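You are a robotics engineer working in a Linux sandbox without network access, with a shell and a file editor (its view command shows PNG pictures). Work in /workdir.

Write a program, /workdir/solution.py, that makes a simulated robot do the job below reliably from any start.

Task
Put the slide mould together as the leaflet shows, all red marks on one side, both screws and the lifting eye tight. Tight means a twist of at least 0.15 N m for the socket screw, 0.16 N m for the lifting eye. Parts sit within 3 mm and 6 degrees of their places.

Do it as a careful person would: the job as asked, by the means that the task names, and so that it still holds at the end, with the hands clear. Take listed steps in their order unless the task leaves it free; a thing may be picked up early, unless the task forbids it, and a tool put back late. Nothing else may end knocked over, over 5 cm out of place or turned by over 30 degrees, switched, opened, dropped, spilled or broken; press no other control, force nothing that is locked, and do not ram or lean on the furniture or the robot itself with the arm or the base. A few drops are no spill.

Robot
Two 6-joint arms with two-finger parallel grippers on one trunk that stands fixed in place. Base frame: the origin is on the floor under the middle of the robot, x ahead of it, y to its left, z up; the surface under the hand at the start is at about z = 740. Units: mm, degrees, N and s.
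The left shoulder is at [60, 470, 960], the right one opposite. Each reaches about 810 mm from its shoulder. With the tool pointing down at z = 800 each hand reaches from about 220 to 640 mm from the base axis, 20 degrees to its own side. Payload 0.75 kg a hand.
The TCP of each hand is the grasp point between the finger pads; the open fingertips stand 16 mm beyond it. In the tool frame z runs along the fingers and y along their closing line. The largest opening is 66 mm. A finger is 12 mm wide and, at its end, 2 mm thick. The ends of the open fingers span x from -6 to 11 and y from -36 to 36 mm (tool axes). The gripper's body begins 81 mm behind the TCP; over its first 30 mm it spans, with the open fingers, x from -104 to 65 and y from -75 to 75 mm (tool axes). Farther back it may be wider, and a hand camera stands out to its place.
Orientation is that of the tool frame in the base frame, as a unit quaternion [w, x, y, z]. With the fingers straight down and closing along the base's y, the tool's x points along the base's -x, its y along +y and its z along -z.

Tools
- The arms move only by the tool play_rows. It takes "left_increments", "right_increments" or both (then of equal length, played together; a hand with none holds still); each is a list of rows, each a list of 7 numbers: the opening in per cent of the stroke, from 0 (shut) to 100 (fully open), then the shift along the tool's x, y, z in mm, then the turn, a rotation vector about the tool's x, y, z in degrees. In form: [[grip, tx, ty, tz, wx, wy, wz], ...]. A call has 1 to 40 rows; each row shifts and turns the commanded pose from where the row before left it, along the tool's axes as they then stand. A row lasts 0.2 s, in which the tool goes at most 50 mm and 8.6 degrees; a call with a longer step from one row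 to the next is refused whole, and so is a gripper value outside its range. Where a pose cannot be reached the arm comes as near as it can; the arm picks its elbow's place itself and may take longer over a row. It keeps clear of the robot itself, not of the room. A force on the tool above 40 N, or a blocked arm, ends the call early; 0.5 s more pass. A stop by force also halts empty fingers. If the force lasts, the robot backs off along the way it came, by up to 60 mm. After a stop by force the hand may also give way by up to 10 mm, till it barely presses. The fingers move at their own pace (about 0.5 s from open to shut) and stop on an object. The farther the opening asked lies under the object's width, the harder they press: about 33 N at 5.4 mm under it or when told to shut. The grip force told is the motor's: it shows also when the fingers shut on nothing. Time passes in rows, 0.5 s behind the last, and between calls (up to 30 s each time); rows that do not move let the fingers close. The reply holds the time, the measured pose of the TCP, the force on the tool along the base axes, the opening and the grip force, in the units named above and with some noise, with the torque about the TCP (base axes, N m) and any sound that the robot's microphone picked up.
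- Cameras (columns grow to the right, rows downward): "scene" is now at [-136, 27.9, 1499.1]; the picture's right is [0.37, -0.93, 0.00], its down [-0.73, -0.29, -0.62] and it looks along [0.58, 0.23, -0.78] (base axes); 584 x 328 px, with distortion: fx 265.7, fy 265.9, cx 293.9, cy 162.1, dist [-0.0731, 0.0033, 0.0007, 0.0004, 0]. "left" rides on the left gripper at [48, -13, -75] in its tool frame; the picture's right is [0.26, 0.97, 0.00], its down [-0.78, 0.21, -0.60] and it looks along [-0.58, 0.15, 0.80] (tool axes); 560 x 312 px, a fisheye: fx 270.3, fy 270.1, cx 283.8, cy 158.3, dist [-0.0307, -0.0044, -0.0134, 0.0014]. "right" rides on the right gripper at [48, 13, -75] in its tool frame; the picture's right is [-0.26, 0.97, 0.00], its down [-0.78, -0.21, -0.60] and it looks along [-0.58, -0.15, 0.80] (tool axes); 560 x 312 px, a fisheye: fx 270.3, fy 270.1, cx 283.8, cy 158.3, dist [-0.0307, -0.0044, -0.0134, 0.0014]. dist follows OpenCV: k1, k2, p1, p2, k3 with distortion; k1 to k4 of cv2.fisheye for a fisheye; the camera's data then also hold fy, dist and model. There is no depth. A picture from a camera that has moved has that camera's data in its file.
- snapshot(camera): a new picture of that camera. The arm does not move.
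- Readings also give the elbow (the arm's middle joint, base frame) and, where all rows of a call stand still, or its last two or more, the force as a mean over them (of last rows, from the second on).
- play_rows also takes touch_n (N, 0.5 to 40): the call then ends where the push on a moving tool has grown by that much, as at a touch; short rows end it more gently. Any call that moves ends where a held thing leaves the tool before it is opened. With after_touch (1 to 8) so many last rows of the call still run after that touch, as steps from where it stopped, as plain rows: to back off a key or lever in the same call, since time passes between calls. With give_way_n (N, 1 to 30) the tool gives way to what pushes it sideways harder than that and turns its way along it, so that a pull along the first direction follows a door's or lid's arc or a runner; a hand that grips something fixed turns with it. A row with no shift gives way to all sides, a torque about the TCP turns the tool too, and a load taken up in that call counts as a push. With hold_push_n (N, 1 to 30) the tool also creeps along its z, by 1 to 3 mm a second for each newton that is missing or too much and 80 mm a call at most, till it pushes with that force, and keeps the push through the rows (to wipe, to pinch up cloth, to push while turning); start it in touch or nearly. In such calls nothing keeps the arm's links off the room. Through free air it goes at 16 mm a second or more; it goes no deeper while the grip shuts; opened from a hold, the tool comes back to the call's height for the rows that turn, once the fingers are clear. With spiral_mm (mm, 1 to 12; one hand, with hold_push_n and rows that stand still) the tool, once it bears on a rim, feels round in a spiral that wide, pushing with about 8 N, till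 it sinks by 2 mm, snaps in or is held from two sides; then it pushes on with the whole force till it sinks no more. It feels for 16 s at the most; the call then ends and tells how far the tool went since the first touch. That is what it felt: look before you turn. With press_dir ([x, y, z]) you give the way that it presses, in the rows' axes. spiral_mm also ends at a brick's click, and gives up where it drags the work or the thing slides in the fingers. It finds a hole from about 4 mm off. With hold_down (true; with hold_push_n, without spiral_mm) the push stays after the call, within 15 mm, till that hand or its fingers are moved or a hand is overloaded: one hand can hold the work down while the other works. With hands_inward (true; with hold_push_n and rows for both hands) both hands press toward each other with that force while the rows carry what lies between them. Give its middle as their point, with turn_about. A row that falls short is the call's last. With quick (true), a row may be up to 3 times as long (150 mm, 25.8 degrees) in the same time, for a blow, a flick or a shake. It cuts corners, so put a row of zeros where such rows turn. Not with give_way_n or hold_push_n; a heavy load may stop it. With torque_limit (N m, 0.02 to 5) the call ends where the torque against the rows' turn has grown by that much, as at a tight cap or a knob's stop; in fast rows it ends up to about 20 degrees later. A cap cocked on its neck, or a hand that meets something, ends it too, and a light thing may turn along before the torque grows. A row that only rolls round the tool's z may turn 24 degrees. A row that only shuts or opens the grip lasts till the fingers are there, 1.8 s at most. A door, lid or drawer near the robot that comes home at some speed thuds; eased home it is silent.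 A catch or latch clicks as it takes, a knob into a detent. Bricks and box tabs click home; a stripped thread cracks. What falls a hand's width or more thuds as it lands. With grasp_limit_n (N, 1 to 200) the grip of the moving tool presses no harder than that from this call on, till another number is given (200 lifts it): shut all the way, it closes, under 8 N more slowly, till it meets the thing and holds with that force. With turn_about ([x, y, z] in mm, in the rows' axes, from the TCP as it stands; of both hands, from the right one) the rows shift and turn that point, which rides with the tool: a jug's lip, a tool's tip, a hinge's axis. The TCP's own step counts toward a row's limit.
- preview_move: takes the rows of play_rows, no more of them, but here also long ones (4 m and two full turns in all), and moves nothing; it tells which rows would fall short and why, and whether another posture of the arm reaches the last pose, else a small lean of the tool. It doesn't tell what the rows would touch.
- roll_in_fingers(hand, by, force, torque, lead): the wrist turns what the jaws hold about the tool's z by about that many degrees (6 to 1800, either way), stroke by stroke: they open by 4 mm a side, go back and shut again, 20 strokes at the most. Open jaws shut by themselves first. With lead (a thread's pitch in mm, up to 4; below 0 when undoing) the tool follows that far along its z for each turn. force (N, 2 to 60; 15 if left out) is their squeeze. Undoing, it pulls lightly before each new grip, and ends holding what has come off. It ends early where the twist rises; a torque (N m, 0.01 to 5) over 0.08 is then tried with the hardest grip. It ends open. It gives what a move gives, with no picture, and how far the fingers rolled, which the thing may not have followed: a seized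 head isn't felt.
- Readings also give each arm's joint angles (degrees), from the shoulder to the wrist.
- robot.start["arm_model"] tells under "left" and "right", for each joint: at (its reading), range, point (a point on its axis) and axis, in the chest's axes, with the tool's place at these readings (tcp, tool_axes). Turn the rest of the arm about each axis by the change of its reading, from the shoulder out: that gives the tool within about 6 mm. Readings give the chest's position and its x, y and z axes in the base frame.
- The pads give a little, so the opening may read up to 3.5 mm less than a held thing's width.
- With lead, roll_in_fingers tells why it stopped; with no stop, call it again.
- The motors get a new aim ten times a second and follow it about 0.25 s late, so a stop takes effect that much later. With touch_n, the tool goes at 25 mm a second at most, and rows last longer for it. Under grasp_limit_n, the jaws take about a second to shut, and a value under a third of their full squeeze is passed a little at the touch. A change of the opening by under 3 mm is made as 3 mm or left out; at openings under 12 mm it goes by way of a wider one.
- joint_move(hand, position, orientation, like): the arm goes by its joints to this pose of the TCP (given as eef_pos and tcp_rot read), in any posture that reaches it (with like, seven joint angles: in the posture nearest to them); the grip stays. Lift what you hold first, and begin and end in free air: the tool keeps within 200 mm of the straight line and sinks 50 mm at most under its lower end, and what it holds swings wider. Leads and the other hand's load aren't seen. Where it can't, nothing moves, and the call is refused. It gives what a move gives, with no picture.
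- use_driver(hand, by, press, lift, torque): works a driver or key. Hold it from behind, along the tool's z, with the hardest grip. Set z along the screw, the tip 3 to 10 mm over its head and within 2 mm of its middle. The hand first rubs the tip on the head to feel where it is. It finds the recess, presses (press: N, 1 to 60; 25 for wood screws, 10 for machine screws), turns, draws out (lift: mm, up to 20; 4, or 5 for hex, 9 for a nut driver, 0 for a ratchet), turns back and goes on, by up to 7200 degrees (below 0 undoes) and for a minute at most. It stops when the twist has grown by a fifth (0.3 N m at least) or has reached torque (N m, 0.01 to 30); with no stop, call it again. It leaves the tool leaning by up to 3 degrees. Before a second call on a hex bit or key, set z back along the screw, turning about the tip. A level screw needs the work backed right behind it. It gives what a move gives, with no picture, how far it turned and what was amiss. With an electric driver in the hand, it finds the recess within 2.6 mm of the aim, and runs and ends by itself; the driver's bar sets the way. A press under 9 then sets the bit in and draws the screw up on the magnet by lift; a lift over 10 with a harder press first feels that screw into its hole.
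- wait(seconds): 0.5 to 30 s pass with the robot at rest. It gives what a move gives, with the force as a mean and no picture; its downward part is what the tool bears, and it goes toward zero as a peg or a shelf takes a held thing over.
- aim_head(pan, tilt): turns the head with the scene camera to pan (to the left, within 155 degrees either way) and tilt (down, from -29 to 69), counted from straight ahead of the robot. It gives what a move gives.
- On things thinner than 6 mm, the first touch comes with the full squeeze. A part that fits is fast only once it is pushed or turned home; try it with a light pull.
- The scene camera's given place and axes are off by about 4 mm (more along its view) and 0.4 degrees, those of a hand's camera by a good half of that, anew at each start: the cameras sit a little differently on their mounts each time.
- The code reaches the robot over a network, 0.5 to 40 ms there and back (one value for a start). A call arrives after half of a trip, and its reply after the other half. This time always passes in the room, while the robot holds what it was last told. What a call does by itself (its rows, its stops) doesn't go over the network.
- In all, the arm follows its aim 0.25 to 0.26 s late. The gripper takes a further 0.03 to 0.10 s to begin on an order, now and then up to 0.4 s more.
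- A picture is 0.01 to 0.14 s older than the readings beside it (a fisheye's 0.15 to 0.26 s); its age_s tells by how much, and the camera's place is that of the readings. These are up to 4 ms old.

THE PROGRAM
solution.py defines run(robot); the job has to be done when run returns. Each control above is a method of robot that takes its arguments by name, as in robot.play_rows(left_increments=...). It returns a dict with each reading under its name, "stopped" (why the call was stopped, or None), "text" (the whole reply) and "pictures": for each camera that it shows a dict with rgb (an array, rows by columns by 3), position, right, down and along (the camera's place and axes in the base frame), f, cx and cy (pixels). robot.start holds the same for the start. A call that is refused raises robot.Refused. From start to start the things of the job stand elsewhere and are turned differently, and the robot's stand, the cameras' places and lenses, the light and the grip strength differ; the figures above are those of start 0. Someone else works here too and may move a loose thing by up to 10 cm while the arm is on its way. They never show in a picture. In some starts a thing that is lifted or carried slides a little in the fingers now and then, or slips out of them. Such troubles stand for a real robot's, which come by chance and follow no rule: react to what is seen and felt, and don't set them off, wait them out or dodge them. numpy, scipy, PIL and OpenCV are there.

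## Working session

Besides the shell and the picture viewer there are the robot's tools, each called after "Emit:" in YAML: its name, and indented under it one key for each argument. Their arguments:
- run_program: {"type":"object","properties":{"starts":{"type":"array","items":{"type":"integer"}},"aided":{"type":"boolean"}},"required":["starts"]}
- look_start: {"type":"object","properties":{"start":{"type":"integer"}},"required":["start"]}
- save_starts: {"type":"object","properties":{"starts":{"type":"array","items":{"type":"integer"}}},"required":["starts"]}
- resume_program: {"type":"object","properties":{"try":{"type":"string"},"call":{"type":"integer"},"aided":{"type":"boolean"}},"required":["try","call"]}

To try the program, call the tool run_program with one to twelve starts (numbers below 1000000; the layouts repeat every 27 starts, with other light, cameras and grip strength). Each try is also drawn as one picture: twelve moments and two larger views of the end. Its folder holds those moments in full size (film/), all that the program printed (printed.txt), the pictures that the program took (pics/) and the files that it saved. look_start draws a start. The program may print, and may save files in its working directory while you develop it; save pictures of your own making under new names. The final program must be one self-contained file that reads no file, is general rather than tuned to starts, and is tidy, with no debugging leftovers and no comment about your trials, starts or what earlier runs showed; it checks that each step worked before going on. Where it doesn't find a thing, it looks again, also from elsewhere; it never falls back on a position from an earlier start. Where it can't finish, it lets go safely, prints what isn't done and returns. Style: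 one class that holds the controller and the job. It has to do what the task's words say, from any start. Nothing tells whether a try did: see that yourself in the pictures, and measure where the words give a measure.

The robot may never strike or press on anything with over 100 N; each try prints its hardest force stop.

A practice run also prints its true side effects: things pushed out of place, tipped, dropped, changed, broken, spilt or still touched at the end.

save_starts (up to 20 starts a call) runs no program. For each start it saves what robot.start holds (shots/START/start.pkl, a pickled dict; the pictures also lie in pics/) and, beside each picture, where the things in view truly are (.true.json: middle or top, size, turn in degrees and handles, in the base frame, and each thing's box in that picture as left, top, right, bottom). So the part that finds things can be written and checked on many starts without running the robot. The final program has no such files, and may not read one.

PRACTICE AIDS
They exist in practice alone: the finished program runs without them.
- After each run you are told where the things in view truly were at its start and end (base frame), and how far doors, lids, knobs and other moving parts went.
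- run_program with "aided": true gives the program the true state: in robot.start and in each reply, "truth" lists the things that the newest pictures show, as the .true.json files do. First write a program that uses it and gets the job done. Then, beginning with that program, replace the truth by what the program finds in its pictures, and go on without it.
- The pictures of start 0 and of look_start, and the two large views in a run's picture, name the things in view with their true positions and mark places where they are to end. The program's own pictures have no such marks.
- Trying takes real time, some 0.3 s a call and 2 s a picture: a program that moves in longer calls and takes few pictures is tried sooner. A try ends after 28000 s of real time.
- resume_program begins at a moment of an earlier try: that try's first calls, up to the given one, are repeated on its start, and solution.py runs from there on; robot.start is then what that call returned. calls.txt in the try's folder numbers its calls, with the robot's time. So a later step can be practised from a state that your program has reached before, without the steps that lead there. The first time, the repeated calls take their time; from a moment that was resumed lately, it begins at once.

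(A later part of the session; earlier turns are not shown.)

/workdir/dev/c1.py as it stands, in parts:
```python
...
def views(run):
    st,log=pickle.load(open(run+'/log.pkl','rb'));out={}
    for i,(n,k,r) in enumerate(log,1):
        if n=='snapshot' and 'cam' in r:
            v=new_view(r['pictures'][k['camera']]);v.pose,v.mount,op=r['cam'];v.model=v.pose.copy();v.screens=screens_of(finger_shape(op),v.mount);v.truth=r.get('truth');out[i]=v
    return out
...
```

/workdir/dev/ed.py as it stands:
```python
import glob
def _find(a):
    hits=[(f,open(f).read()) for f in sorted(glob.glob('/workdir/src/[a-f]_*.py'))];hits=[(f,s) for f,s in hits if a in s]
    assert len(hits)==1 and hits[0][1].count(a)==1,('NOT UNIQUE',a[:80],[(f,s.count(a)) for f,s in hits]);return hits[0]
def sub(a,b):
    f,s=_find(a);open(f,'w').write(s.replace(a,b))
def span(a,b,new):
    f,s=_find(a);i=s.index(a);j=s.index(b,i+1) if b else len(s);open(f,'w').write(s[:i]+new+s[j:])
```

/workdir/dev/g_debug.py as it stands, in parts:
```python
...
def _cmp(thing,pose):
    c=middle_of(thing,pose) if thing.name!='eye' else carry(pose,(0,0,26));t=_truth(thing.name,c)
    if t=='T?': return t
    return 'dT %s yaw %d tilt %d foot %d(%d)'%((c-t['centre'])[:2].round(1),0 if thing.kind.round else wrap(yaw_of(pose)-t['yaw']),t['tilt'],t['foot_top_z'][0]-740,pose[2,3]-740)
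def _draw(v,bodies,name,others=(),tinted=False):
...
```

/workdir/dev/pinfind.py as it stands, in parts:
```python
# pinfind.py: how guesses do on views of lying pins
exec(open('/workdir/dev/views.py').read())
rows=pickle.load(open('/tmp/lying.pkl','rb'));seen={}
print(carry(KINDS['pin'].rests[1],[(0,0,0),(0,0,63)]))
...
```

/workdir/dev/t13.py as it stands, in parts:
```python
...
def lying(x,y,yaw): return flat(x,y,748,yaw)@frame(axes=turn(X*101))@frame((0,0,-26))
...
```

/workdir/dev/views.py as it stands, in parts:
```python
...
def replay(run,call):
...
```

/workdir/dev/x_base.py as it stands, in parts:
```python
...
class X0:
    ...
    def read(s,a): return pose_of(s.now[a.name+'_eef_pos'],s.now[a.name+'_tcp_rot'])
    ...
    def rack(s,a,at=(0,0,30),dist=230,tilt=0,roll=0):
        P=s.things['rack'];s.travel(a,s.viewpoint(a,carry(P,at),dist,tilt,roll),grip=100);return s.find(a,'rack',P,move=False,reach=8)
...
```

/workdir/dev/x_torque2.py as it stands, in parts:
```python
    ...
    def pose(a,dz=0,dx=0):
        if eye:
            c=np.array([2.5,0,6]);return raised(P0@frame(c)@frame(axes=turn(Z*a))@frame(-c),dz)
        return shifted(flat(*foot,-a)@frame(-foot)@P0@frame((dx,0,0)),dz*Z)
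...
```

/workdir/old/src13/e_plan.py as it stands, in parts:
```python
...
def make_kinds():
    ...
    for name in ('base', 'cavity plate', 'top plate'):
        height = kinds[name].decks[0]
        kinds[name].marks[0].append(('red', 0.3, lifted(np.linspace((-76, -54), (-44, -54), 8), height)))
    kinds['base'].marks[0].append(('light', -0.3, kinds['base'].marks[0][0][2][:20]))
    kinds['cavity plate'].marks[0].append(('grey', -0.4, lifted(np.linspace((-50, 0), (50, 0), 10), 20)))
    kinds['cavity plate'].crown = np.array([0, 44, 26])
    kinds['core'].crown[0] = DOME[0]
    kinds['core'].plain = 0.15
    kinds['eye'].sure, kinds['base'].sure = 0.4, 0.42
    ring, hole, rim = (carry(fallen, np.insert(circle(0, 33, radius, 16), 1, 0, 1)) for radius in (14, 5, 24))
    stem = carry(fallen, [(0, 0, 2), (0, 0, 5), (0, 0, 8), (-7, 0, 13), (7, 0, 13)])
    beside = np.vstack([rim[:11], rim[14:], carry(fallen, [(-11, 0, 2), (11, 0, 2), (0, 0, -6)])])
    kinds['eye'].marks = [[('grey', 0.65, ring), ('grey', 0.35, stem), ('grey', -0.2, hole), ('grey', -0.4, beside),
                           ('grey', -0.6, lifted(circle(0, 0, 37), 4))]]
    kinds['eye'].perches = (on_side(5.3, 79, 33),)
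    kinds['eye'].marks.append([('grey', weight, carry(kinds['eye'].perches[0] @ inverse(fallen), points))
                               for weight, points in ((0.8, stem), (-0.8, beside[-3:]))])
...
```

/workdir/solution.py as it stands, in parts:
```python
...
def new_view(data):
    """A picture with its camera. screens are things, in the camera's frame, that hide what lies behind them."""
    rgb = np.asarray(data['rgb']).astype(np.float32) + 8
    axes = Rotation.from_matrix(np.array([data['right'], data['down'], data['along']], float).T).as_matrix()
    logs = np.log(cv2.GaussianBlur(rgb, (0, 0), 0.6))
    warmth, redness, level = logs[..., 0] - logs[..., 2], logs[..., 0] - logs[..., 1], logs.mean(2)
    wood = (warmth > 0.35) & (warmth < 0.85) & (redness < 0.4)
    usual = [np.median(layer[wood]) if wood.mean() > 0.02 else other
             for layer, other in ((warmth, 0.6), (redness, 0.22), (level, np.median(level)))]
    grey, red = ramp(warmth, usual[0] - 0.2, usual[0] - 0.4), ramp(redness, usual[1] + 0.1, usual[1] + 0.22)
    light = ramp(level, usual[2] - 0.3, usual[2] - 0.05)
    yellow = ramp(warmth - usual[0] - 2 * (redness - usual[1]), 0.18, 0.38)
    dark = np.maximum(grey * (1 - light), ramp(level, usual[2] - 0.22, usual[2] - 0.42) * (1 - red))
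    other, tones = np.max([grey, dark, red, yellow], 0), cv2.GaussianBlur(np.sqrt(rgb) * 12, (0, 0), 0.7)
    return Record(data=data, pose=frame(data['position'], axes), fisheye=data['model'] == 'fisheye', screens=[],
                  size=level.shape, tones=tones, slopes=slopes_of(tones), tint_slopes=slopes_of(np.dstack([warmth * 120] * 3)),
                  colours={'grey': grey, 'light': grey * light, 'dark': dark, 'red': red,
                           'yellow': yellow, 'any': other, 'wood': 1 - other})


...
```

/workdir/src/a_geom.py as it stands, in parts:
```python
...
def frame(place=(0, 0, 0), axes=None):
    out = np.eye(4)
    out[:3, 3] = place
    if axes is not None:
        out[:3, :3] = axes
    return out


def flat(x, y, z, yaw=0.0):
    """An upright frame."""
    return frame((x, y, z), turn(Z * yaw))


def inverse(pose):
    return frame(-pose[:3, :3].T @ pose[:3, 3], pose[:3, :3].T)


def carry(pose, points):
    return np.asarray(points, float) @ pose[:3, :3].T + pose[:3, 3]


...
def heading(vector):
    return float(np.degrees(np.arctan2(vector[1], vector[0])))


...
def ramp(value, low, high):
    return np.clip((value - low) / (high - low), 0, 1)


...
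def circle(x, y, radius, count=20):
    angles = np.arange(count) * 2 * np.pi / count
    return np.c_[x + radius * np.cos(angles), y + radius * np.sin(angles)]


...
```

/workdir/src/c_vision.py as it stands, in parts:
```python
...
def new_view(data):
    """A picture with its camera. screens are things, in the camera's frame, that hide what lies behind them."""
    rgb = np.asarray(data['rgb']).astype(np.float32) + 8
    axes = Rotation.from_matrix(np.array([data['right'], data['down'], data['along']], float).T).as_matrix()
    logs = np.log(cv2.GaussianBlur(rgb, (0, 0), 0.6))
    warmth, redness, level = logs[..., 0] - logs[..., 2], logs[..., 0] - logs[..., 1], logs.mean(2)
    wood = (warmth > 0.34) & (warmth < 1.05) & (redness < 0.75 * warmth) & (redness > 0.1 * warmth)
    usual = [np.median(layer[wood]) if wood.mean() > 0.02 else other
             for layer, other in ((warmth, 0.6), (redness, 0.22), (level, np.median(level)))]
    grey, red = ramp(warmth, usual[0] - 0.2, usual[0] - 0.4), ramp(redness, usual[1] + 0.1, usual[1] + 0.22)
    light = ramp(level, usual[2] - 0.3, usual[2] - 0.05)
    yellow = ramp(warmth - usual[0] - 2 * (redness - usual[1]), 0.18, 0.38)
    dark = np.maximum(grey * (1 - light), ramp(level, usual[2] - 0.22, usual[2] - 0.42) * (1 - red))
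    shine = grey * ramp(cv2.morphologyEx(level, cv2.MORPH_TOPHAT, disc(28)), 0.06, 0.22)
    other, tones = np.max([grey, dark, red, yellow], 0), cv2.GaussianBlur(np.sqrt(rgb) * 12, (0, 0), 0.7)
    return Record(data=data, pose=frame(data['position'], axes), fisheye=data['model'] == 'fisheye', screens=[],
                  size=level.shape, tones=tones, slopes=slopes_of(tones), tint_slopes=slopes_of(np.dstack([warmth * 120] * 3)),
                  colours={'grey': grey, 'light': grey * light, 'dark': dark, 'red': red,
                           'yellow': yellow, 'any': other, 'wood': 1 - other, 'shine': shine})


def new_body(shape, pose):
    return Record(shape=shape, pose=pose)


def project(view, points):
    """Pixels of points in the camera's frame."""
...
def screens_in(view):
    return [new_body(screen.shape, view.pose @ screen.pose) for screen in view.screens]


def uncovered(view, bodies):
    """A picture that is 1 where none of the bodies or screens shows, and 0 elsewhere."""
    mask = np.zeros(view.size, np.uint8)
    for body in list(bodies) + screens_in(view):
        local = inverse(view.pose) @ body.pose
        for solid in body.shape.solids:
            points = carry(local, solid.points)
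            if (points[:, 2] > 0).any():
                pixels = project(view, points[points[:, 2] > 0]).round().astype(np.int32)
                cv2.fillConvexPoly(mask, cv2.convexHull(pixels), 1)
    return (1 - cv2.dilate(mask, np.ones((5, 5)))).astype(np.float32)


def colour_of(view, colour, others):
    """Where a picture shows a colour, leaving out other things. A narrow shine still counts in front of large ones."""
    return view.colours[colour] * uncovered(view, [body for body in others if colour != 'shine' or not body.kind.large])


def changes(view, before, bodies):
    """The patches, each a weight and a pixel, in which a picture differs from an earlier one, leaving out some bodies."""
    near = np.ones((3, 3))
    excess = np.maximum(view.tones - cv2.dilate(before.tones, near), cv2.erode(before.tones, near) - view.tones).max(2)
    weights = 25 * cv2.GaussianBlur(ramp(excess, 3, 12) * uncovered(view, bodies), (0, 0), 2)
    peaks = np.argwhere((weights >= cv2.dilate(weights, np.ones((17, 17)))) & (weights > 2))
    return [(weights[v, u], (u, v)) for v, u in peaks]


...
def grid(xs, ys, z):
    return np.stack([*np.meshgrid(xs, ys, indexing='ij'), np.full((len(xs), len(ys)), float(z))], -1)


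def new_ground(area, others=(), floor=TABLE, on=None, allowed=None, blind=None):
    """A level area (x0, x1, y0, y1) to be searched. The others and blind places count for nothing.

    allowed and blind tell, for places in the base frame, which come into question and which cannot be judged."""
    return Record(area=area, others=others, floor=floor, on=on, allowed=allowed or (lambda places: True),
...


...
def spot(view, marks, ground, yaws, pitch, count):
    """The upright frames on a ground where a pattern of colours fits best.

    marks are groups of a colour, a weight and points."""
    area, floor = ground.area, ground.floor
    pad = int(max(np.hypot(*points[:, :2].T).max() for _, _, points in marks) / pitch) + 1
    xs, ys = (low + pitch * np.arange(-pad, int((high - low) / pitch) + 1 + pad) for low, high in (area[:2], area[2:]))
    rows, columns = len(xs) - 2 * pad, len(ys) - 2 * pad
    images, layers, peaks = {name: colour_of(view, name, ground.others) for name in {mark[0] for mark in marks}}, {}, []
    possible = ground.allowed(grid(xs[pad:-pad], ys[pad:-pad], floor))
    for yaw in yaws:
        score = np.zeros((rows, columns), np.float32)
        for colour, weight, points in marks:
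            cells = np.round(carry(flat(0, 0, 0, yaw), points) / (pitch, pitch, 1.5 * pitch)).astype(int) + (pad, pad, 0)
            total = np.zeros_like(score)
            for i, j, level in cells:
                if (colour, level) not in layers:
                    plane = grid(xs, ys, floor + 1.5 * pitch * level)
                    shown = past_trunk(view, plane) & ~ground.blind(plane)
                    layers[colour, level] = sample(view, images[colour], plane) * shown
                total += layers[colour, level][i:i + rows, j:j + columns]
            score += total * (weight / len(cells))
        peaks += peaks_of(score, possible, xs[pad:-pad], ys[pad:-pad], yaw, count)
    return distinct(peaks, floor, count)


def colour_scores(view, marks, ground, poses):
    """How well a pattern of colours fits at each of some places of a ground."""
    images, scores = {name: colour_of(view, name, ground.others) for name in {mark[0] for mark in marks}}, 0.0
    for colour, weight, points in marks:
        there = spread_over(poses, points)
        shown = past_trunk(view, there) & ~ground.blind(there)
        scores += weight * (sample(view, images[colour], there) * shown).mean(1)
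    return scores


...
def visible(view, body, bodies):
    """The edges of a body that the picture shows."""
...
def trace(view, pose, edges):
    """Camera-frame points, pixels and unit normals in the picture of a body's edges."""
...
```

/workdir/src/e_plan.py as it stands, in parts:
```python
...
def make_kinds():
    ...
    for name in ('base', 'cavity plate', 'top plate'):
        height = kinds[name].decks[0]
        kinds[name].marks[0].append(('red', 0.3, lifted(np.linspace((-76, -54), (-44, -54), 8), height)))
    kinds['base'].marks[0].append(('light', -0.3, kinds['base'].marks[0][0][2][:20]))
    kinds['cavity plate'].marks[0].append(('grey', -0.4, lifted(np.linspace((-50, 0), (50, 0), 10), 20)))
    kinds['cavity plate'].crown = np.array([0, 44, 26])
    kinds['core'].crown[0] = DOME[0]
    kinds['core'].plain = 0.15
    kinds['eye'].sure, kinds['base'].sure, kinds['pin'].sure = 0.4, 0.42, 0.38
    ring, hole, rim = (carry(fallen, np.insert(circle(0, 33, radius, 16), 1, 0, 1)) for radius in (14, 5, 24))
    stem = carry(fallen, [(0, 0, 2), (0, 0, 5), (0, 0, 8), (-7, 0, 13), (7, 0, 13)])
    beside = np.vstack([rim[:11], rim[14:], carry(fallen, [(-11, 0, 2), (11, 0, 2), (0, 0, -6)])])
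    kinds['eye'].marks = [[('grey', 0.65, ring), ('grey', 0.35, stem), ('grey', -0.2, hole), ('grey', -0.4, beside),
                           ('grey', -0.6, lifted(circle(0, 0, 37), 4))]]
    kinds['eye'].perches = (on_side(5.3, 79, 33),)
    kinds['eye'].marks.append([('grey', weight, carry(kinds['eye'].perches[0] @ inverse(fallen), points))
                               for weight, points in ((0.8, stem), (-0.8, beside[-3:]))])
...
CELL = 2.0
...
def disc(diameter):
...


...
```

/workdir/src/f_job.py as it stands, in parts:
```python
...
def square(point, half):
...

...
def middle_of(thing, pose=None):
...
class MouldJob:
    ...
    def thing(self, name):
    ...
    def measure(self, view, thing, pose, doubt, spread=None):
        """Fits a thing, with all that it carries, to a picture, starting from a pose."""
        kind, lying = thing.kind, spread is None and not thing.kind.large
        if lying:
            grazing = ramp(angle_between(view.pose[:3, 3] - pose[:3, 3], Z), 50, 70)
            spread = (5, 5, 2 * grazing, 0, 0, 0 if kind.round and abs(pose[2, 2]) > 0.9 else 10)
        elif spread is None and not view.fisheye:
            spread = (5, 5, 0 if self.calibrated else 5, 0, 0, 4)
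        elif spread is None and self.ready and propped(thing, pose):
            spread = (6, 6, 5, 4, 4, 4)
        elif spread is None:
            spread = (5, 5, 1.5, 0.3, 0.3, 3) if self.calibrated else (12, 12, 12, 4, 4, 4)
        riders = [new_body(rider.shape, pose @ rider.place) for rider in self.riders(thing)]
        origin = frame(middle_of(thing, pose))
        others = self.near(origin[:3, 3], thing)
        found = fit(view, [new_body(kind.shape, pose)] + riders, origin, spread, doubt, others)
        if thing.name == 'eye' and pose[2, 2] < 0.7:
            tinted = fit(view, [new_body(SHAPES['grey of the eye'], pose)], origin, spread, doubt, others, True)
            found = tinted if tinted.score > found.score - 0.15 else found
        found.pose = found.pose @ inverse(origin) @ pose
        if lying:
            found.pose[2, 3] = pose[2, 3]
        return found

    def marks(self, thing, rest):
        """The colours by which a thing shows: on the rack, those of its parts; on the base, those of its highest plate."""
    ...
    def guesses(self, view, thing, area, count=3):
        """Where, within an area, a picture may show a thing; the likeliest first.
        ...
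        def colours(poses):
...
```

```bash
cd /workdir; cat > /tmp/e1.py <<'EOF'
exec(open('/workdir/dev/ed.py').read())
sub('''    shine = grey * ramp(cv2.morphologyEx(level, cv2.MORPH_TOPHAT, disc(28)), 0.06, 0.22)
''','')
sub(""", 'wood': 1 - other, 'shine': shine})""",""", 'wood': 1 - other})""")
sub("size=level.shape, tones=tones,","size=level.shape, level=level, tones=tones,")
span('def colour_of(','def changes(view','''def colour_of(view, colour, ground):
    """Where a picture shows a colour on a ground. A shine is the bright stripe along a lying pin; only higher things hide it."""
    if colour != 'shine':
        return view.colours[colour] * uncovered(view, ground.others)
    distance = np.linalg.norm(view.pose[:3, 3] - (np.mean(ground.area[:2]), np.mean(ground.area[2:]), ground.floor))
    stripes = cv2.morphologyEx(view.level, cv2.MORPH_TOPHAT, disc(13 * CELL * view.data['f'] / distance))
    return view.colours['grey'] * ramp(stripes, 0.06, 0.22) * uncovered(view, ground.others, ground.floor + 11)


''')
sub("images, layers, peaks = {name: colour_of(view, name, ground.others)","images, layers, peaks = {name: colour_of(view, name, ground)")
sub("images, scores = {name: colour_of(view, name, ground.others)","images, scores = {name: colour_of(view, name, ground)")
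span('def uncovered(','    return (1 - cv2.dilate(mask','''def uncovered(view, bodies, above=-np.inf):
    """A picture that is 1 where none of the bodies, from some level up, or of the screens shows, and 0 elsewhere."""
    mask, back = np.zeros(view.size, np.uint8), inverse(view.pose)
    for body in list(bodies) + screens_in(view):
        for solid in body.shape.solids:
            points = carry(body.pose, solid.points)
            local = carry(back, np.maximum(points, (-np.inf, -np.inf, above)))
            if (local[:, 2] > 0).any() and points[:, 2].max() > above:
                pixels = project(view, local[local[:, 2] > 0]).round().astype(np.int32)
                cv2.fillConvexPoly(mask, cv2.convexHull(pixels), 1)
''')
sub('''        if lying:
            found.pose[2, 3] = pose[2, 3]
        return found
''','''        if lying:
            found.pose[2, 3] = pose[2, 3]
        if thing.name == 'pin' and abs(pose[2, 2]) < 0.1:
            self.align(view, thing, found, others)
        return found

    def align(self, view, pin, found, others):
        """Weighs in, for a pin that lies on its side and so shows but faint edges, how the shine along it fits."""
        rest, steps = pin.kind.rests[1], grid((0, -1.5, 1.5, -3, 3), np.arange(-8, 8.1), 0).reshape(-1, 3)
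        middle = middle_of(pin, found.pose)
        poses = flat(*middle[:2], middle[2] - 6, heading(found.pose[:3, 2]) + 90) @ np.array([frame(step + 1.5 * Y) for step in steps])
        shines = colour_scores(view, pin.kind.marks[1], new_ground(square(middle, 1), others, middle[2] - 6), poses)
        best = np.argmax(shines - np.abs(steps) @ (0.06, 0.006, 0))
        found.pose, found.score = poses[best] @ rest, (found.score + shines[best]) / 2 * ramp(found.score, 0, 0.3)
''')
sub("kinds['eye'].sure, kinds['base'].sure, kinds['pin'].sure = 0.4, 0.42, 0.38","kinds['eye'].sure, kinds['base'].sure = 0.4, 0.42")
EOF
python3 /tmp/e1.py; grep -n "^def ramp" -A4 src/a_geom.py; grep -n "kind.sure" src/f_job.py | cut -c1-170;  (python3 dev/pinfind.py 0 > /tmp/p0.txt 2>&1 & python3 dev/pinfind.py 1 > /tmp/p1.txt 2>&1; wait); cat /tmp/p0.txt /tmp/p1.txt | sort | grep -v -E "^05014[16]|^050143 1[01]" | sed 's/true //; s/false //; s/^05*0*//' | cut -c1-60 | paste - - | expand -t 62
```

```text
90:def ramp(value, low, high):
91-    return np.clip((value - low) / (high - low), 0, 1)
92-
93-
94-def unit(vector):
487:        if found.score > thing.kind.sure:
489:        return found.score > thing.kind.sure
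554:            sure = found.score > (0.45 if part.name == 'pin' else kind.sure - 0.05)
615:        seen = best.score > (0.62 if part.name == 'washer' else part.kind.sure) and sum(best.seen) >= 8
742:                      if guess.score > kind.sure + (-0.08 if found else 0.03) and credible(kind, guess, kind.plain)]
 [  0. -33.   6.]]                                             [  0. -33.   6.]]
4158 480 d292 z771 top 96  | e12 c45 e0 c52                   4158 596 d291 z771 TOP e62 c55 | e22 c84 e14 c86
4158 639 d284 z771 TOP e47 c71 | e39 c29 e5 c47               4158 642 d257 z771 TOP e59 c68 | e42 c68 e42 c68
4171 492 d219 z768 TOP e75 c99 | e41 c0 e1 c56                4171 498 d302 z768 TOP e42 c34 | e43 c0 e17 c38
4171 501 d236 z768 TOP e55 c46 | e13 c29 e6 c35               4171 504 d193 z768 TOP e80 c94 | e43 c0 e7 c59
4171 880 d270 z746 TOP e92 c83 | e6 c65 e6 c65                4171 910 d307 z746 TOP e82 c97 | e37 c37 e24 c41
4173 307 d277 z746 TOP e80 c99 | e72 c89 e72 c89              4173 313 d165 z746 TOP e79 c99 | e39 c73 e39 c73
4173 316 d176 z746 TOP e78 c99 | e58 c73 e54 c73              4173 322 d176 z746 TOP e80 c99 | e59 c74 e59 c74
49125 363 d294 z746 TOP e83 c99 | e6 c43 e6 c43               49125 366 d189 z746 TOP e62 c83 | e1 c46 e1 c46
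49125 393 d189 z746 TOP e66 c85 | e2 c45 e2 c45               49125 396 d274 z746 TOP e85 c84 | e9 c31 e9 c31
135 330 d214 z746 TOP e85 c89 | e22 c55 e10 c80               135 333 d189 z746 TOP e73 c99 | e25 c61 e10 c73
135 337 d149 z746 TOP e73 c99 | e3 c56 e3 c56                 135 341 d116 z746 top 12 e62 c82 | e18 c52 e18 c52
136 361 d209 z746 TOP e78 c99 | e20 c55 e5 c77                136 364 d188 z746 TOP e81 c88 | e52 c71 e10 c79
136 367 d167 z746 TOP e71 c99 | e26 c43 e1 c51                136 370 d165 z746 TOP e76 c97 | e8 c84 e8 c84
136 389 d151 z746 TOP e74 c100 | e31 c77 e31 c77              136 392 d172 z746 TOP e83 c99 | e19 c85 e19 c85
136 396 d116 z746 TOP e82 c99 | e21 c76 e21 c76               137 352 d226 z768 top 10  | e5 c76 e5 c76
137 355 d206 z768 TOP e63 c63 | e10 c68 e2 c75                137 358 d185 z768 top 9 e73 c99 | e29 c19 e4 c57
137 361 d167 z768 top 11  | e41 c79 e41 c79                   137 425 d263 z768 top 9 e55 c59 | e11 c39 e1 c48
137 428 d185 z768 TOP e75 c90 | e6 c56 e6 c56                 137 431 d172 z768 top 10  | e8 c51 e8 c51
137 435 d117 z768 top 9 e62 c80 | e22 c75 e22 c75             138 1097 d312 z768 top 9 e38 c39 | e25 c0 e0 c34
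138 947 d177 z768 TOP e68 c91 | e22 c60 e22 c60               138 950 d138 z768 top 21  | e17 c36 e1 c66
139 380 d323 z746 TOP e74 c66 | e2 c47 e2 c47                 139 383 d208 z746 TOP e59 c63 | e21 c47 e18 c48
139 508 d210 z746 TOP e59 c64 | e38 c61 e38 c61               139 776 d212 z746 TOP e67 c97 | e20 c55 e4 c62
139 779 d189 z746 TOP e74 c99 | e4 c69 e4 c69                 140 293 d216 z746 TOP e75 c99 | e14 c63 e14 c63
140 296 d189 z746 TOP e83 c97 | e14 c64 e14 c64               140 300 d169 z746 TOP e72 c99 | e24 c78 e24 c78
140 303 d148 z746 TOP e71 c80 | e51 c49 e51 c49               140 365 d215 z746 TOP e73 c95 | e15 c55 e1 c79
140 368 d190 z746 TOP e73 c99 | e18 c50 e4 c69                140 371 d151 z746 TOP e67 c83 | e18 c45 e18 c45
140 375 d149 z746 TOP e71 c99 | e14 c66 e14 c66               140 616 d209 z746 TOP e71 c99 | e67 c54 e5 c81
140 619 d190 z746 TOP e71 c98 | e18 c47 e18 c47               140 622 d166 z746 TOP e71 c94 | e41 c57 e22 c67
140 626 d125 z746 TOP e88 c100 | e32 c72 e24 c80              140 662 d214 z746 TOP e72 c65 | e21 c86 e21 c86
140 665 d167 z746 TOP e74 c100 | e12 c48 e8 c49               140 668 d151 z746 TOP e82 c99 | e35 c80 e35 c80
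140 672 d118 z746 TOP e79 c90 | e13 c47 e1 c60                142 295 d241 z746 TOP e70 c95 | e18 c46 e0 c53
142 298 d194 z746 TOP e84 c95 | e14 c45 e14 c45               142 301 d185 z746 TOP e77 c99 | e0 c74 e0 c74
142 305 d122 z746 top 12 e69 c83 | e54 c67 e54 c67            142 504 d167 z768 top 9  | e66 c63 e57 c66
142 508 d124 z768 top 10  | e56 c48 e8 c55                    142 511 d169 z768 top 10  | e58 c71 e47 c72
142 515 d123 z768 top 10  | e59 c66 e45 c74                   142 531 d150 z746 TOP e73 c97 | e40 c42 e4 c65
142 534 d244 z746 TOP e68 c85 | e22 c21 e8 c34                142 537 d324 z746 TOP e75 c98 | e40 c78 e40 c78
142 542 d277 z746 TOP e67 c98 | e30 c75 e30 c75               143 329 d213 z746 TOP e74 c99 | e20 c51 e0 c52
143 332 d191 z746 TOP e83 c86 | e25 c48 e0 c60                143 340 d121 z746 TOP e70 c99 | e1 c77 e1 c77
143 540 d334 z771 TOP e23 c66 | e15 c49 e15 c49               143 597 d246 z771 top 10  | e64 c45 e0 c71
143 657 d305 z771 top 10  | e47 c33 e0 c40                    143 764 d305 z771 top 10 e17 c-3 | e15 c60 e9 c62
143 890 d216 z746 TOP e81 c77 | e22 c51 e1 c78                143 893 d188 z746 TOP e66 c99 | e21 c62 e9 c73
145 1008 d222 z746 TOP e79 c76 | e48 c77 e10 c82              145 324 d220 z746 TOP e70 c100 | e33 c67 e33 c67
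145 327 d323 z746 TOP e72 c96 | e19 c46 e19 c46               145 330 d191 z746 TOP e68 c99 | e14 c69 e14 c69
145 333 d251 z746 TOP e78 c95 | e11 c20 e5 c25                145 888 d193 z768 TOP e69 c74 | e27 c13 e5 c28
145 892 d153 z768 TOP e80 c81 | e17 c67 e17 c67               145 905 d237 z768 TOP e72 c58 | e24 c35 e6 c38
145 913 d280 z746 TOP e65 c66 | e27 c51 e3 c54                145 916 d253 z746 TOP e75 c99 | e35 c33 e8 c68
145 950 d151 z746 TOP e75 c89 | e33 c22 e10 c34               145 954 d172 z746 TOP e76 c99 | e13 c84 e13 c84
[[  0.  30.   6.]                                             [[  0.  30.   6.]
```

```bash
cd /workdir; cat > /tmp/pv3.py <<'EOF'
exec(open('/workdir/dev/views.py').read())
rows=pickle.load(open('/tmp/lying.pkl','rb'));P=[]
for w in sys.argv[1:]:
    r,call=w.split(':');run,call,t,d,a=next(x for x in rows if x[0].endswith('start'+r) and x[1]==int(call));c=np.array(t['centre'],float)
    s,v=replay(run,call);p=[p for p in s.things if p.name=='pin' and (p.pose is None or abs(p.pose[2,2])<.5 or p.on is None)][0];p.on=p.pose=None;s.ready=True
    g=s.guesses(v,p,square(c,60),5)[0];print(w,middle_of(p,g.pose)-c,g.on and g.on.name,g.pose[:3,2],t['tilt'],t['foot_top_z'],'rackT',s.rack.pose[:3,3])
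    px=project(v,carry(inverse(v.pose),c));h=int(55*200/d);k=380/(2*h)
    pat=cv2.resize(cv2.getRectSubPix(np.ascontiguousarray(v.data['rgb'][...,::-1]),(2*h,2*h),tuple(map(float,px))),(380,380),interpolation=cv2.INTER_CUBIC)
    e=visible(v,new_body(p.shape,g.pose),[]);_,q,_=trace(v,g.pose,e)
    for x in (q-px)*k+190: cv2.circle(pat,tuple(int(u) for u in x),1,(0,255,0),-1)
    cv2.circle(pat,(190,190),3,(0,0,255),-1);P.append(pat)
while len(P)%4: P.append(0*P[0])
cv2.imwrite('/tmp/a.png',np.vstack([np.hstack(P[i:i+4]) for i in range(0,len(P),4)]))
EOF
python3 /tmp/pv3.py 142:504 137:358 135:341 142:305 143:597 138:950 143:893 140:293
```

```text
142:504 [-8.46 -4.4   0.  ] rack [ 0.01 -1.    0.  ] 90 [761.0, 775.0] rackT [ 537.22 -267.35  740.  ]
137:358 [8.61 3.69 0.  ] rack [-0.99 -0.1   0.  ] 90 [761.0, 775.0] rackT [530.35 -88.6  740.  ]
135:341 [10.42  5.46  0.  ] None [-0.64 -0.77  0.  ] 90 [738.0, 754.0] rackT [ 513.7  -274.86  740.  ]
142:305 [  0.25 -12.94   0.  ] None [ 0.4  -0.91  0.  ] 90 [739.0, 753.0] rackT [ 536.67 -267.26  740.  ]
143:597 [-2.72  9.76  0.  ] base [-1.   -0.04  0.  ] 90 [763.0, 779.0] rackT [ 523.32 -103.43  740.  ]
138:950 [ 9.61 -0.3   0.  ] rack [-0.84 -0.54  0.  ] 90 [760.0, 776.0] rackT [ 536.26 -141.65  740.  ]
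143:893 [0.93 6.19 0.  ] None [ 1.   -0.07  0.  ] 90 [738.0, 754.0] rackT [ 524.   -103.61  740.  ]
140:293 [4.4  0.83 0.  ] None [0.91 0.41 0.  ] 90 [739.0, 753.0] rackT [ 539.66 -134.34  740.  ]
```

View /tmp/a.png

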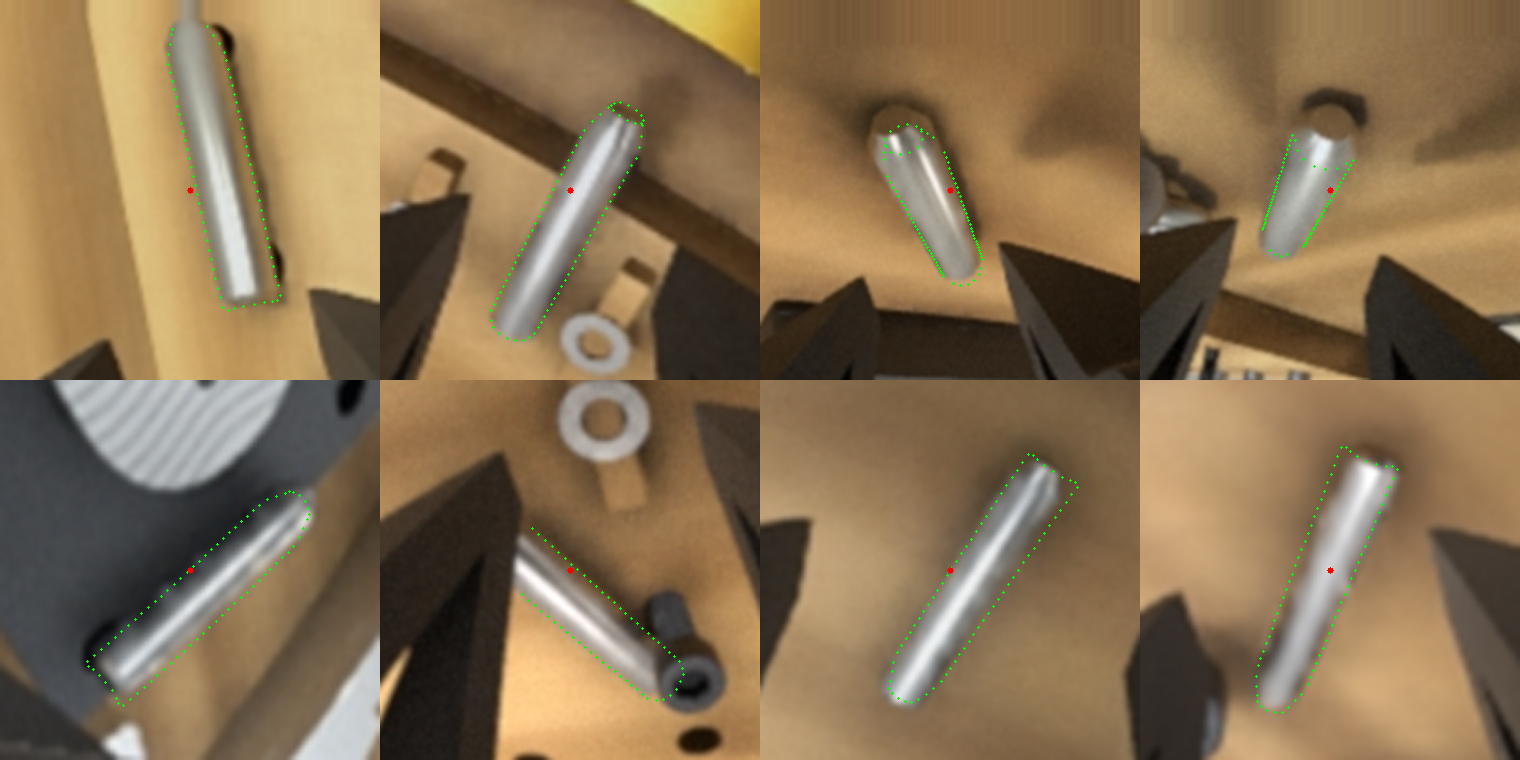

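```bash
cd /workdir; grep -n "hold pin" runs/050_start140/out.txt | cut -c1-110 | head -8;  grep -n "hold pin" runs/050_start143/out.txt | cut -c1-110 | tail -5; grep -E "seated pin" runs/050_start140/out.txt | cut -c1-100 | head -3; grep -E "seated pin" runs/050_start143/out.txt | cut -c1-100 | tail -2;  grep -E "size plug" runs/050_start139/out.txt | cut -c1-130 | tail -12; grep -E "bush" runs/050_start144/out.txt | cut -c1-130 | tail -22
```

```text
159:266   hold pin 0.81 [53] [-0.37  0.04 -0.1  -0.11  0.88  0.  ] tilt 0.9 dT [4.7 0.9] yaw 0 tilt 1 foot 48(
166:285   hold pin 0.82 [53] [ 0.03 -0.15 -0.42  0.2  -0.2  -0.  ] tilt 0.3 dT [2.1 0.5] yaw 0 tilt 0 foot 45(
185:317   hold pin 0.57 [40] [-4.36 -0.04  3.28 -0.03  0.36 -0.  ] tilt 89.5 dT [5.6 2.2] yaw 0 tilt 90 foot 4
186:320   hold pin 0.72 [40] [-0.26 -0.44  0.27 -0.06  0.21  0.  ] tilt 0.4 dT [2.9 1. ] yaw 0 tilt 180 foot 4
212:357   hold pin 0.88 [52] [ 0.17  0.05 -0.33 -0.67 -0.38 -0.  ] tilt 1.0 dT [3.9 1.5] yaw 0 tilt 1 foot 54(
231:387   hold pin 0.73 [42] [ 0.73 -0.92 -0.47  4.57  3.14 -0.14] tilt 87.2 dT [ 4.2 -2.5] yaw 0 tilt 90 foot
240:410   hold pin 0.68 [60] [ 0.05  0.1  10.31 -0.35 -0.11  0.  ] tilt 0.8 dT [1.9 0.6] yaw 0 tilt 1 foot 26(
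241:413   hold pin 0.76 [68] [ 1.1  -0.36  5.62  0.12 -0.31  0.  ] tilt 0.6 dT [1.9 0.6] yaw 0 tilt 1 foot 66(
293:517   hold pin 0.88 [50] [ 0.21  0.27 -0.96 -0.17  0.09  0.  ] tilt 0.3 dT [2.3 4.7] yaw 0 tilt 0 foot 45(
437:882   hold pin 0.90 [62] [-0.22  0.04 -0.29 -0.19  0.22 -0.  ] tilt 0.4 dT [2.1 8.1] yaw 0 tilt 1 foot 45(
451:906   hold pin 0.70 [51] [-0.6   0.26  0.74 -0.18 -0.06 -0.  ] tilt 89.9 dT [0.6 5.2] yaw 0 tilt 90 foot 4
461:930   hold pin 0.57 [56] [ 1.05  0.66 -1.03 -0.19  1.   -0.  ] tilt 0.8 dT [3.4 3.9] yaw 0 tilt 180 foot 4
462:933   hold pin 0.78 [56] [ 0.14 -0.13 -0.37  0.1   0.01 -0.  ] tilt 0.3 dT [-2.4  5.7] yaw 0 tilt 179 foot
334   seated pin 0.58 [62] [-0.02 -0.38 12.51  0.1   0.03  0.06] dT [2.3 0.3] yaw 0 tilt 180 foot 5(
342   seated pin 0.69 [52] [-0.27 -0.35 -9.13 -0.08 -0.01  0.12] dT [3.  0.5] yaw 0 tilt 180 foot 5(
431   seated pin 0.54 [52] [-0.53 -0.49  2.91  0.01 -0.02 -0.18] dT [2.4 0.4] yaw 0 tilt 0 foot 5(7)
742   seated pin 0.13 [54] [-0.56  0.64 -1.09  0.01  0.04 -0.21] dT [22.7  8. ] yaw 0 tilt 90 foot 2
947   seated pin 0.61 [48] [ 0.34  0.27 -0.57 -0.09  0.06 -0.07] dT [-3.3  5.2] yaw 0 tilt 180 foot 
183   guesses size plug hand (413,-105 0 e56 c99) (413,-105 0 e56 c99) (412,-103 -178 e38 c82) (412,-107 1 e31 c80) (412,-107 -178
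186   track size plug 0.68 [44] [-0.33 -0.17  0.    0.    0.    0.  ] dT [ 0.6 -2.6] yaw 0 tilt 180 foot 0(0)
192   hold size plug 0.82 [28] [-1.   -0.08  1.03  0.09 -1.36  0.  ] tilt 1.4 dT [ 2.1 -1.8] yaw 0 tilt 179 foot 45(43)
198 ROUTE t=438 size plug left grasp 4 cost 8.0 lean 0->0 [330.  20. 740.] -> [474. 200. 765.] seat
202   track size plug 0.59 [43] [0.52 0.55 0.   0.   0.   0.  ] dT [ 1.2 -1.3] yaw 0 tilt 180 foot 0(0)
202   guesses size plug hand (328,19 0 e62 c99) (330,20 0 e62 c98) (328,21 118 e35 c88) (327,20 -30 e37 c81) (327,19 -46 e32 c84) 
205   track size plug 0.74 [45] [-0.94  0.52  0.    0.    0.    0.  ] dT [ 0.3 -1.8] yaw 0 tilt 180 foot 0(0)
211   hold size plug 0.91 [23] [-0.66  0.05  0.93 -0.05 -2.1  -0.  ] tilt 1.9 dT [ 1.4 -3.1] yaw 0 tilt 180 foot 45(43)
214   hold size plug 0.91 [23] [ 0.11 -0.02  0.1   0.04  1.33  0.  ] tilt 1.7 dT [ 1.8 -3.2] yaw 0 tilt 178 foot 51(50)
226   seated size plug 0.62 [30] [-0.64 -0.03  2.91 -0.09  0.03 -0.12] dT [ 0.1 -2.9] yaw 0 tilt 180 foot 25(27)
234   seated size plug 0.74 [32] [ 0.39  0.03  0.27 -0.13 -0.01 -0.02] dT [ 0.4 -2.1] yaw 0 tilt 180 foot 25(27)
234 DONE size plug 0.40 dT [ 0.6 -2.1] yaw 0 tilt 180 foot 25(25) [0.84 0.64]
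849   track bush 0.66 [51] [ 0.59 -1.39  0.    0.    0.    0.  ] dT [9.5 9.1] yaw 0 tilt 180 foot 0(25)
853   track bush 0.71 [56] [ 0.08 -0.38  0.    0.    0.    0.  ] dT [9.6 9.5] yaw 0 tilt 180 foot 0(25)
859   hold bush 0.73 [42] [-0.55 -0.    0.56  0.02 -7.16 -0.  ] tilt 172.7 dT [9.9 9.9] yaw 0 tilt 180 foot 44(69)
866 ROUTE t=1520 bush left grasp 5 cost 20.6 lean 60->30 [360. -64. 752.] -> [437. 163. 792.] seat
870   track bush 0.58 [73] [ 0.   -1.71  1.09 -2.72 -0.   -0.  ] dT [6.8 8.5] yaw 0 tilt 90 foot -4(12)
870   guesses bush hand (358,-50 177 e57 c98) (358,-50 177 e57 c98) (358,-39 0 e42 c63) (357,-45 0 e36 c69) (361,-49 0 e27 c81) dT
874   track bush 0.93 [50] [ 0.    0.46 -2.04  1.9   0.    0.  ] dT [6.7 6.5] yaw 0 tilt 90 foot -4(12)
879 TROUBLE the bush slipped out of the fingers
885   guesses bush hand (357,-10 0 e69 c97) (357,-10 0 e69 c96) (353,-12 0 e40 c92) (353,-12 0 e38 c93) (358,-9 -59 e33 c82) dT [7
888   guesses bush hand (357,-10 0 e64 c97) (357,-10 0 e63 c96) (359,-14 0 e39 c94) (359,-14 0 e39 c91) (355,-8 32 e33 c80) dT [7.
888 ROUTE t=1574 bush right grasp 36 cost 60.2 lean 50->40 [357. -10. 766.] -> [360. -65. 752.] table
891   track bush 0.73 [52] [0.18 0.51 0.   0.   0.   0.  ] dT [7.2 8.3] yaw 0 tilt 180 foot 0(25)
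895   track bush 0.71 [56] [-0.87 -1.87  0.    0.    0.    0.  ] dT [ 6.3 10.2] yaw 0 tilt 180 foot 0(25)
901   hold bush 0.76 [42] [-1.16  0.06 -0.19  0.16 -5.73 -0.01] tilt 174.2 dT [ 6.5 10.4] yaw 0 tilt 180 foot 43(70)
908 ROUTE t=1617 bush left grasp 5 cost 20.6 lean 60->30 [360. -64. 752.] -> [437. 163. 792.] seat
912   track bush 0.57 [71] [ 0.    0.14  0.35 -2.28 -0.   -0.  ] dT [7.1 8. ] yaw 0 tilt 90 foot -5(12)
912   guesses bush hand (361,-50 177 e58 c97) (361,-50 177 e57 c97) (361,-39 0 e47 c67) (357,-46 0 e27 c85) (363,-50 0 e25 c80) dT
916   track bush 0.90 [50] [ 0.    0.59 -1.45  2.54  0.    0.  ] dT [7.1 6.5] yaw 0 tilt 90 foot -5(12)
922   hold bush 0.86 [24] [-0.27  0.05  0.42  0.03  0.07  0.  ] tilt 90.0 dT [6.6 6.8] yaw 0 tilt 90 foot 39(56)
925   hold bush 0.90 [24] [ 0.33 -0.04 -0.52 -0.02  0.17  0.  ] tilt 0.1 dT [5.2 8.8] yaw 0 tilt 0 foot 82(81)
938   seated bush 0.96 [44] [-0.26 -0.3  -1.    0.06 -0.1   0.13] dT [5.9 8.3] yaw 0 tilt 0 foot 51(51)
938 DONE bush -1.11 dT [5.3 8.4] yaw 0 tilt 0 foot 51(52) [-1.67 -0.  ]
```

```bash
cd /workdir; cat > /tmp/hv.py <<'EOF'
exec(open('/workdir/dev/views.py').read())
P=[]
for w in sys.argv[3:]:
    r,call=w.split(':');run=r.replace('_','_start');s,v=replay(run,int(call));a=s.arm
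    if a.part: b=new_body(a.part.shape,s.V['tool']@a.hold);c=carry(b.pose,a.part.kind.crown)
    else: 
        t=min((t for t in s.things if t.name==sys.argv[1] and t.pose is not None),key=lambda t:np.linalg.norm(t.pose[:3,3]-s.V['tool'][:3,3])-1000*(t.on is s.base and not 0));b=t;c=carry(t.pose,t.kind.crown)
    loc=carry(inverse(v.pose),c);px=project(v,loc);h=int(float(sys.argv[2])*270/np.linalg.norm(loc))
    pat=cv2.resize(cv2.getRectSubPix(np.ascontiguousarray(v.data['rgb'][...,::-1]),(2*h,2*h),tuple(map(float,px))),(250,250),interpolation=cv2.INTER_CUBIC)[::-1,::-1].copy()
    cv2.putText(pat,w,(2,12),0,.45,(0,0,255),1);P.append(pat)
while len(P)%6: P.append(0*P[0])
cv2.imwrite('/tmp/a.png',np.vstack([np.hstack(P[i:i+6]) for i in range(0,len(P),6)]))
EOF
python3 /tmp/hv.py pin 18 050_140:266 050_140:285 050_140:320 050_140:413 050_143:882 050_143:930 050_143:933 050_140:334 050_140:342 050_140:431 050_143:947 050_140:280 2>&1 | tail -3; cp /tmp/a.png /tmp/b.png;  grep -E "seated pin" runs/050_start140/out.txt | cut -c1-40 | head -1;  python3 /tmp/hv.py "size plug" 16 050_139:186 050_139:192 050_139:211 050_139:226 050_139:234 050_139:168 2>&1 | tail -3; python3 -c "
import cv2,numpy as np
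cv2.imwrite('/tmp/a.png',np.vstack([cv2.imread('/tmp/b.png'),cv2.imread('/tmp/a.png')]))"
```

```text
                                                        ~~~~~~^^^^^^^^^^^^^^^
  File "<string>", line 14, in replay
StopIteration
334   seated pin 0.58 [62] [-0.02 -0.38 Traceback (most recent call last):
  File "<string>", line 3, in <module>
    cv2.imwrite('/tmp/a.png',np.vstack([cv2.imread('/tmp/b.png'),cv2.imread('/tmp/a.png')]))
                             ~~~~~~~~~^^^^^^^^^^^^^^^^^^^^^^^^^^^^^^^^^^^^^^^^^^^^^^^^^^^^^
    return _nx.concatenate(arrs, 0, dtype=dtype, casting=casting)
           ~~~~~~~~~~~~~~~^^^^^^^^^^^^^^^^^^^^^^^^^^^^^^^^^^^^^^^
ValueError: all the input array dimensions except for the concatenation axis must match exactly, but along dimension 1, the array at index 0 has size 1520 and the array at index 1 has size 1500
```

```bash
cd /workdir; python3 /tmp/hv.py pin 18 050_140:266 050_140:285 050_140:320 050_140:413 050_143:882 050_143:930 050_143:933 050_140:334 050_140:342 050_140:431 050_143:947 050_140:357 2>&1 | tail -3; cp /tmp/a.png /tmp/b.png;  python3 /tmp/hv.py "size plug" 16 050_139:186 050_139:192 050_139:211 050_139:226 050_139:234 050_139:168 2>&1 | tail -3; python3 -c "
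import cv2,numpy as np
cv2.imwrite('/tmp/a.png',np.vstack([cv2.imread('/tmp/b.png'),cv2.imread('/tmp/a.png')]))"
```

```text
(no output)
```

View /tmp/a.png

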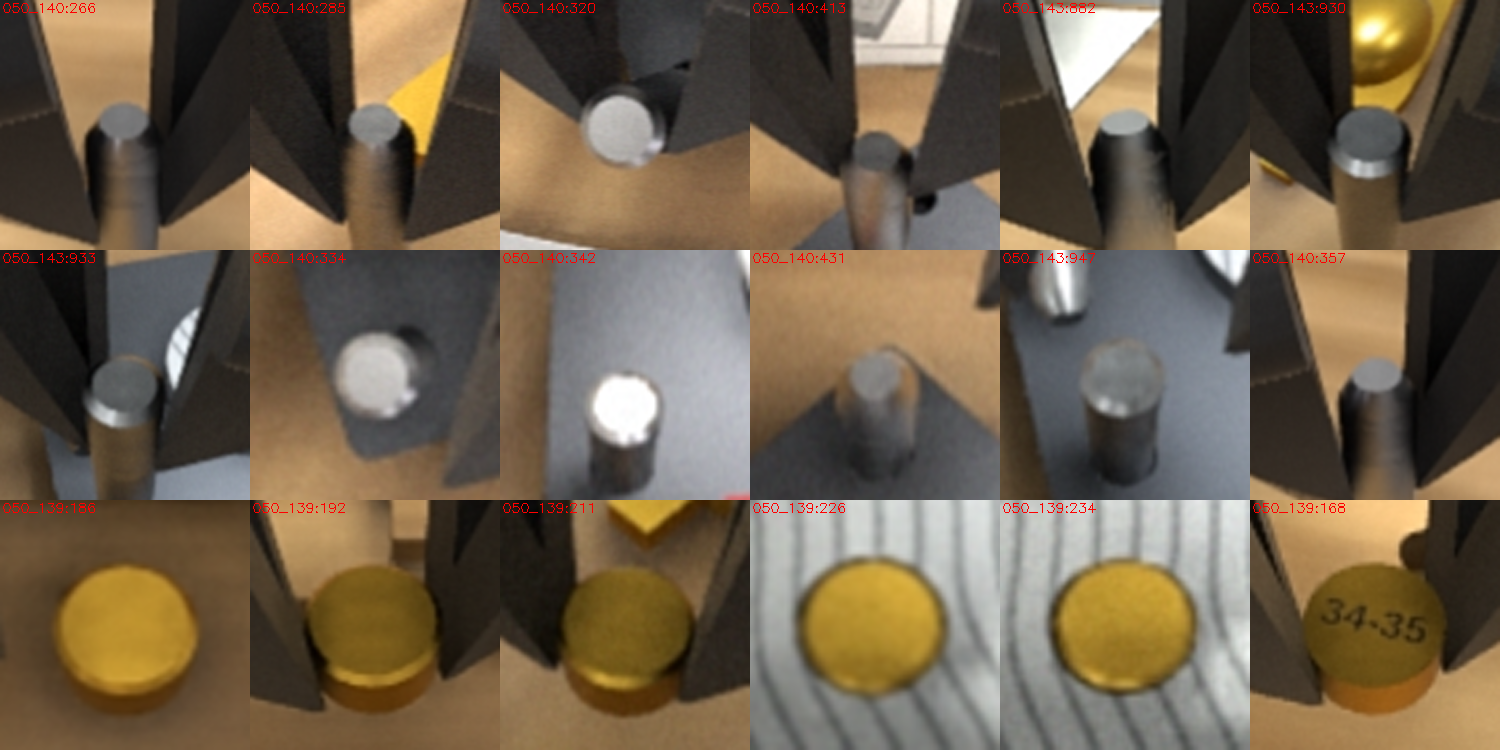

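```bash
cd /workdir; sed -n '/^def new_shape/,/^def finger_shape/p' src/a_geom.py src/b_shapes.py | head -120; sed -n '/^def aimed/,/^def /p' src/d_arm.py src/e_plan.py | head -14
```

```text
def new_shape(outline=None):
    """The edges by which a thing shows in a picture, and the convex solids by which it hides others.

    An edge is a point, a tangent, the normals of both faces and a shade. A rod is an upright round
    surface: x, y, and radius and height at both ends. outline gives further edges for a place of the eye."""
    return Record(edges=np.zeros((0, 13)), rods=[], solids=[], outline=outline)


def add_line(shape, outline, z, kind='top', gap=5.0, shade=0):
    """Adds a closed counter-clockwise outline. shade: +1 if darker inside, -1 if lighter."""
    for a, b in zip(outline, np.roll(outline, -1, 0)):
        length = np.linalg.norm(b - a)
        count = max(1, int(round(length / gap)))
        along = np.r_[(b - a) / length, 0]
        side = np.cross(along, Z)
        faces = {'top': (Z, side), 'mark': (Z, Z), 'foot': (side, side), 'under': (-Z, side)}[kind]
        points = lifted(a + (b - a) * ((np.arange(count) + 0.5) / count)[:, None], z)
        rest = np.tile(np.r_[along, faces[0], faces[1], shade], (count, 1))
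        shape.edges = np.vstack([shape.edges, np.c_[points, rest]])


def add_ring(shape, x, y, z, radius, kind='mark', shade=0):
    count = int(np.clip(3 * radius, 12, 30))
    add_line(shape, circle(x, y, radius / np.cos(np.pi / count), count), z, kind, 99, shade)


def add_solid(shape, outline, z0, z1):
    shape.solids.append(solid_of(np.vstack([lifted(outline, z0), lifted(outline, z1)])))


def add_block(shape, outline, z0, z1, gap=5.0, solid=True):
    add_line(shape, outline, z1, 'top', gap)
    add_line(shape, outline, z0, 'foot', 2 * gap)
    if solid:
        add_solid(shape, outline, z0, z1)


def add_rod(shape, x, y, radius, z0, z1, top_radius=None, top=True, foot='foot'):
    top_radius = top_radius or radius
    shape.rods.append((x, y, radius, z0, top_radius, z1))
    shape.solids.append(solid_of(np.vstack([lifted(circle(x, y, radius, 12), z0),
                                             lifted(circle(x, y, top_radius, 12), z1)])))
    if top:
        add_ring(shape, x, y, z1, top_radius, 'top')
    if foot:
        add_ring(shape, x, y, z0, radius, foot)


def facing(shape, eye):
    """Points, tangents and shades of the edges that face an eye given in the shape's frame."""
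    edges = shape.edges
    sight = unit(eye - edges[:, :3])
    front = np.maximum((sight * edges[:, 6:9]).sum(1), (sight * edges[:, 9:12]).sum(1)) > 0.12
    rows = [edges[front][:, [0, 1, 2, 3, 4, 5, 12]]]
    for x, y, r0, z0, r1, z1 in shape.rods:
        reach = np.hypot(eye[0] - x, eye[1] - y)
        cosine = (r0 + (r1 - r0) * (eye[2] - z0) / (z1 - z0)) / max(reach, 1e-6)
        if abs(cosine) > 0.8:
            continue
        count = max(2, int((z1 - z0) / 2))
        share = ((np.arange(count) + 0.5) / count)[:, None]
        for sign in (-1, 1):
            angle = np.arctan2(eye[1] - y, eye[0] - x) + sign * np.arccos(cosine)
            a = np.array([x + r0 * np.cos(angle), y + r0 * np.sin(angle), z0])
            b = np.array([x + r1 * np.cos(angle), y + r1 * np.sin(angle), z1])
            rows.append(np.c_[a + (b - a) * share, np.tile(np.r_[unit(b - a), 0], (count, 1))])
    return np.vstack(rows + ([shape.outline(eye)] if shape.outline else []))


def finger_shape(opening):
def aimed(arm, tool, opening):
    """The hand's latest picture as if taken from a pose of the tool, with the fingers and their load in the way."""
    view = Record(**vars(arm.view))
    view.pose = tool @ arm.mount
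    view.screens = [new_body(finger_shape(opening), inverse(arm.mount))]
    if arm.part:
        view.screens.append(new_body(arm.part.shape, inverse(arm.mount) @ arm.hold))
    return view


def viewpoints(arm, point, distance, tilts, rolls, lowest=0):
```

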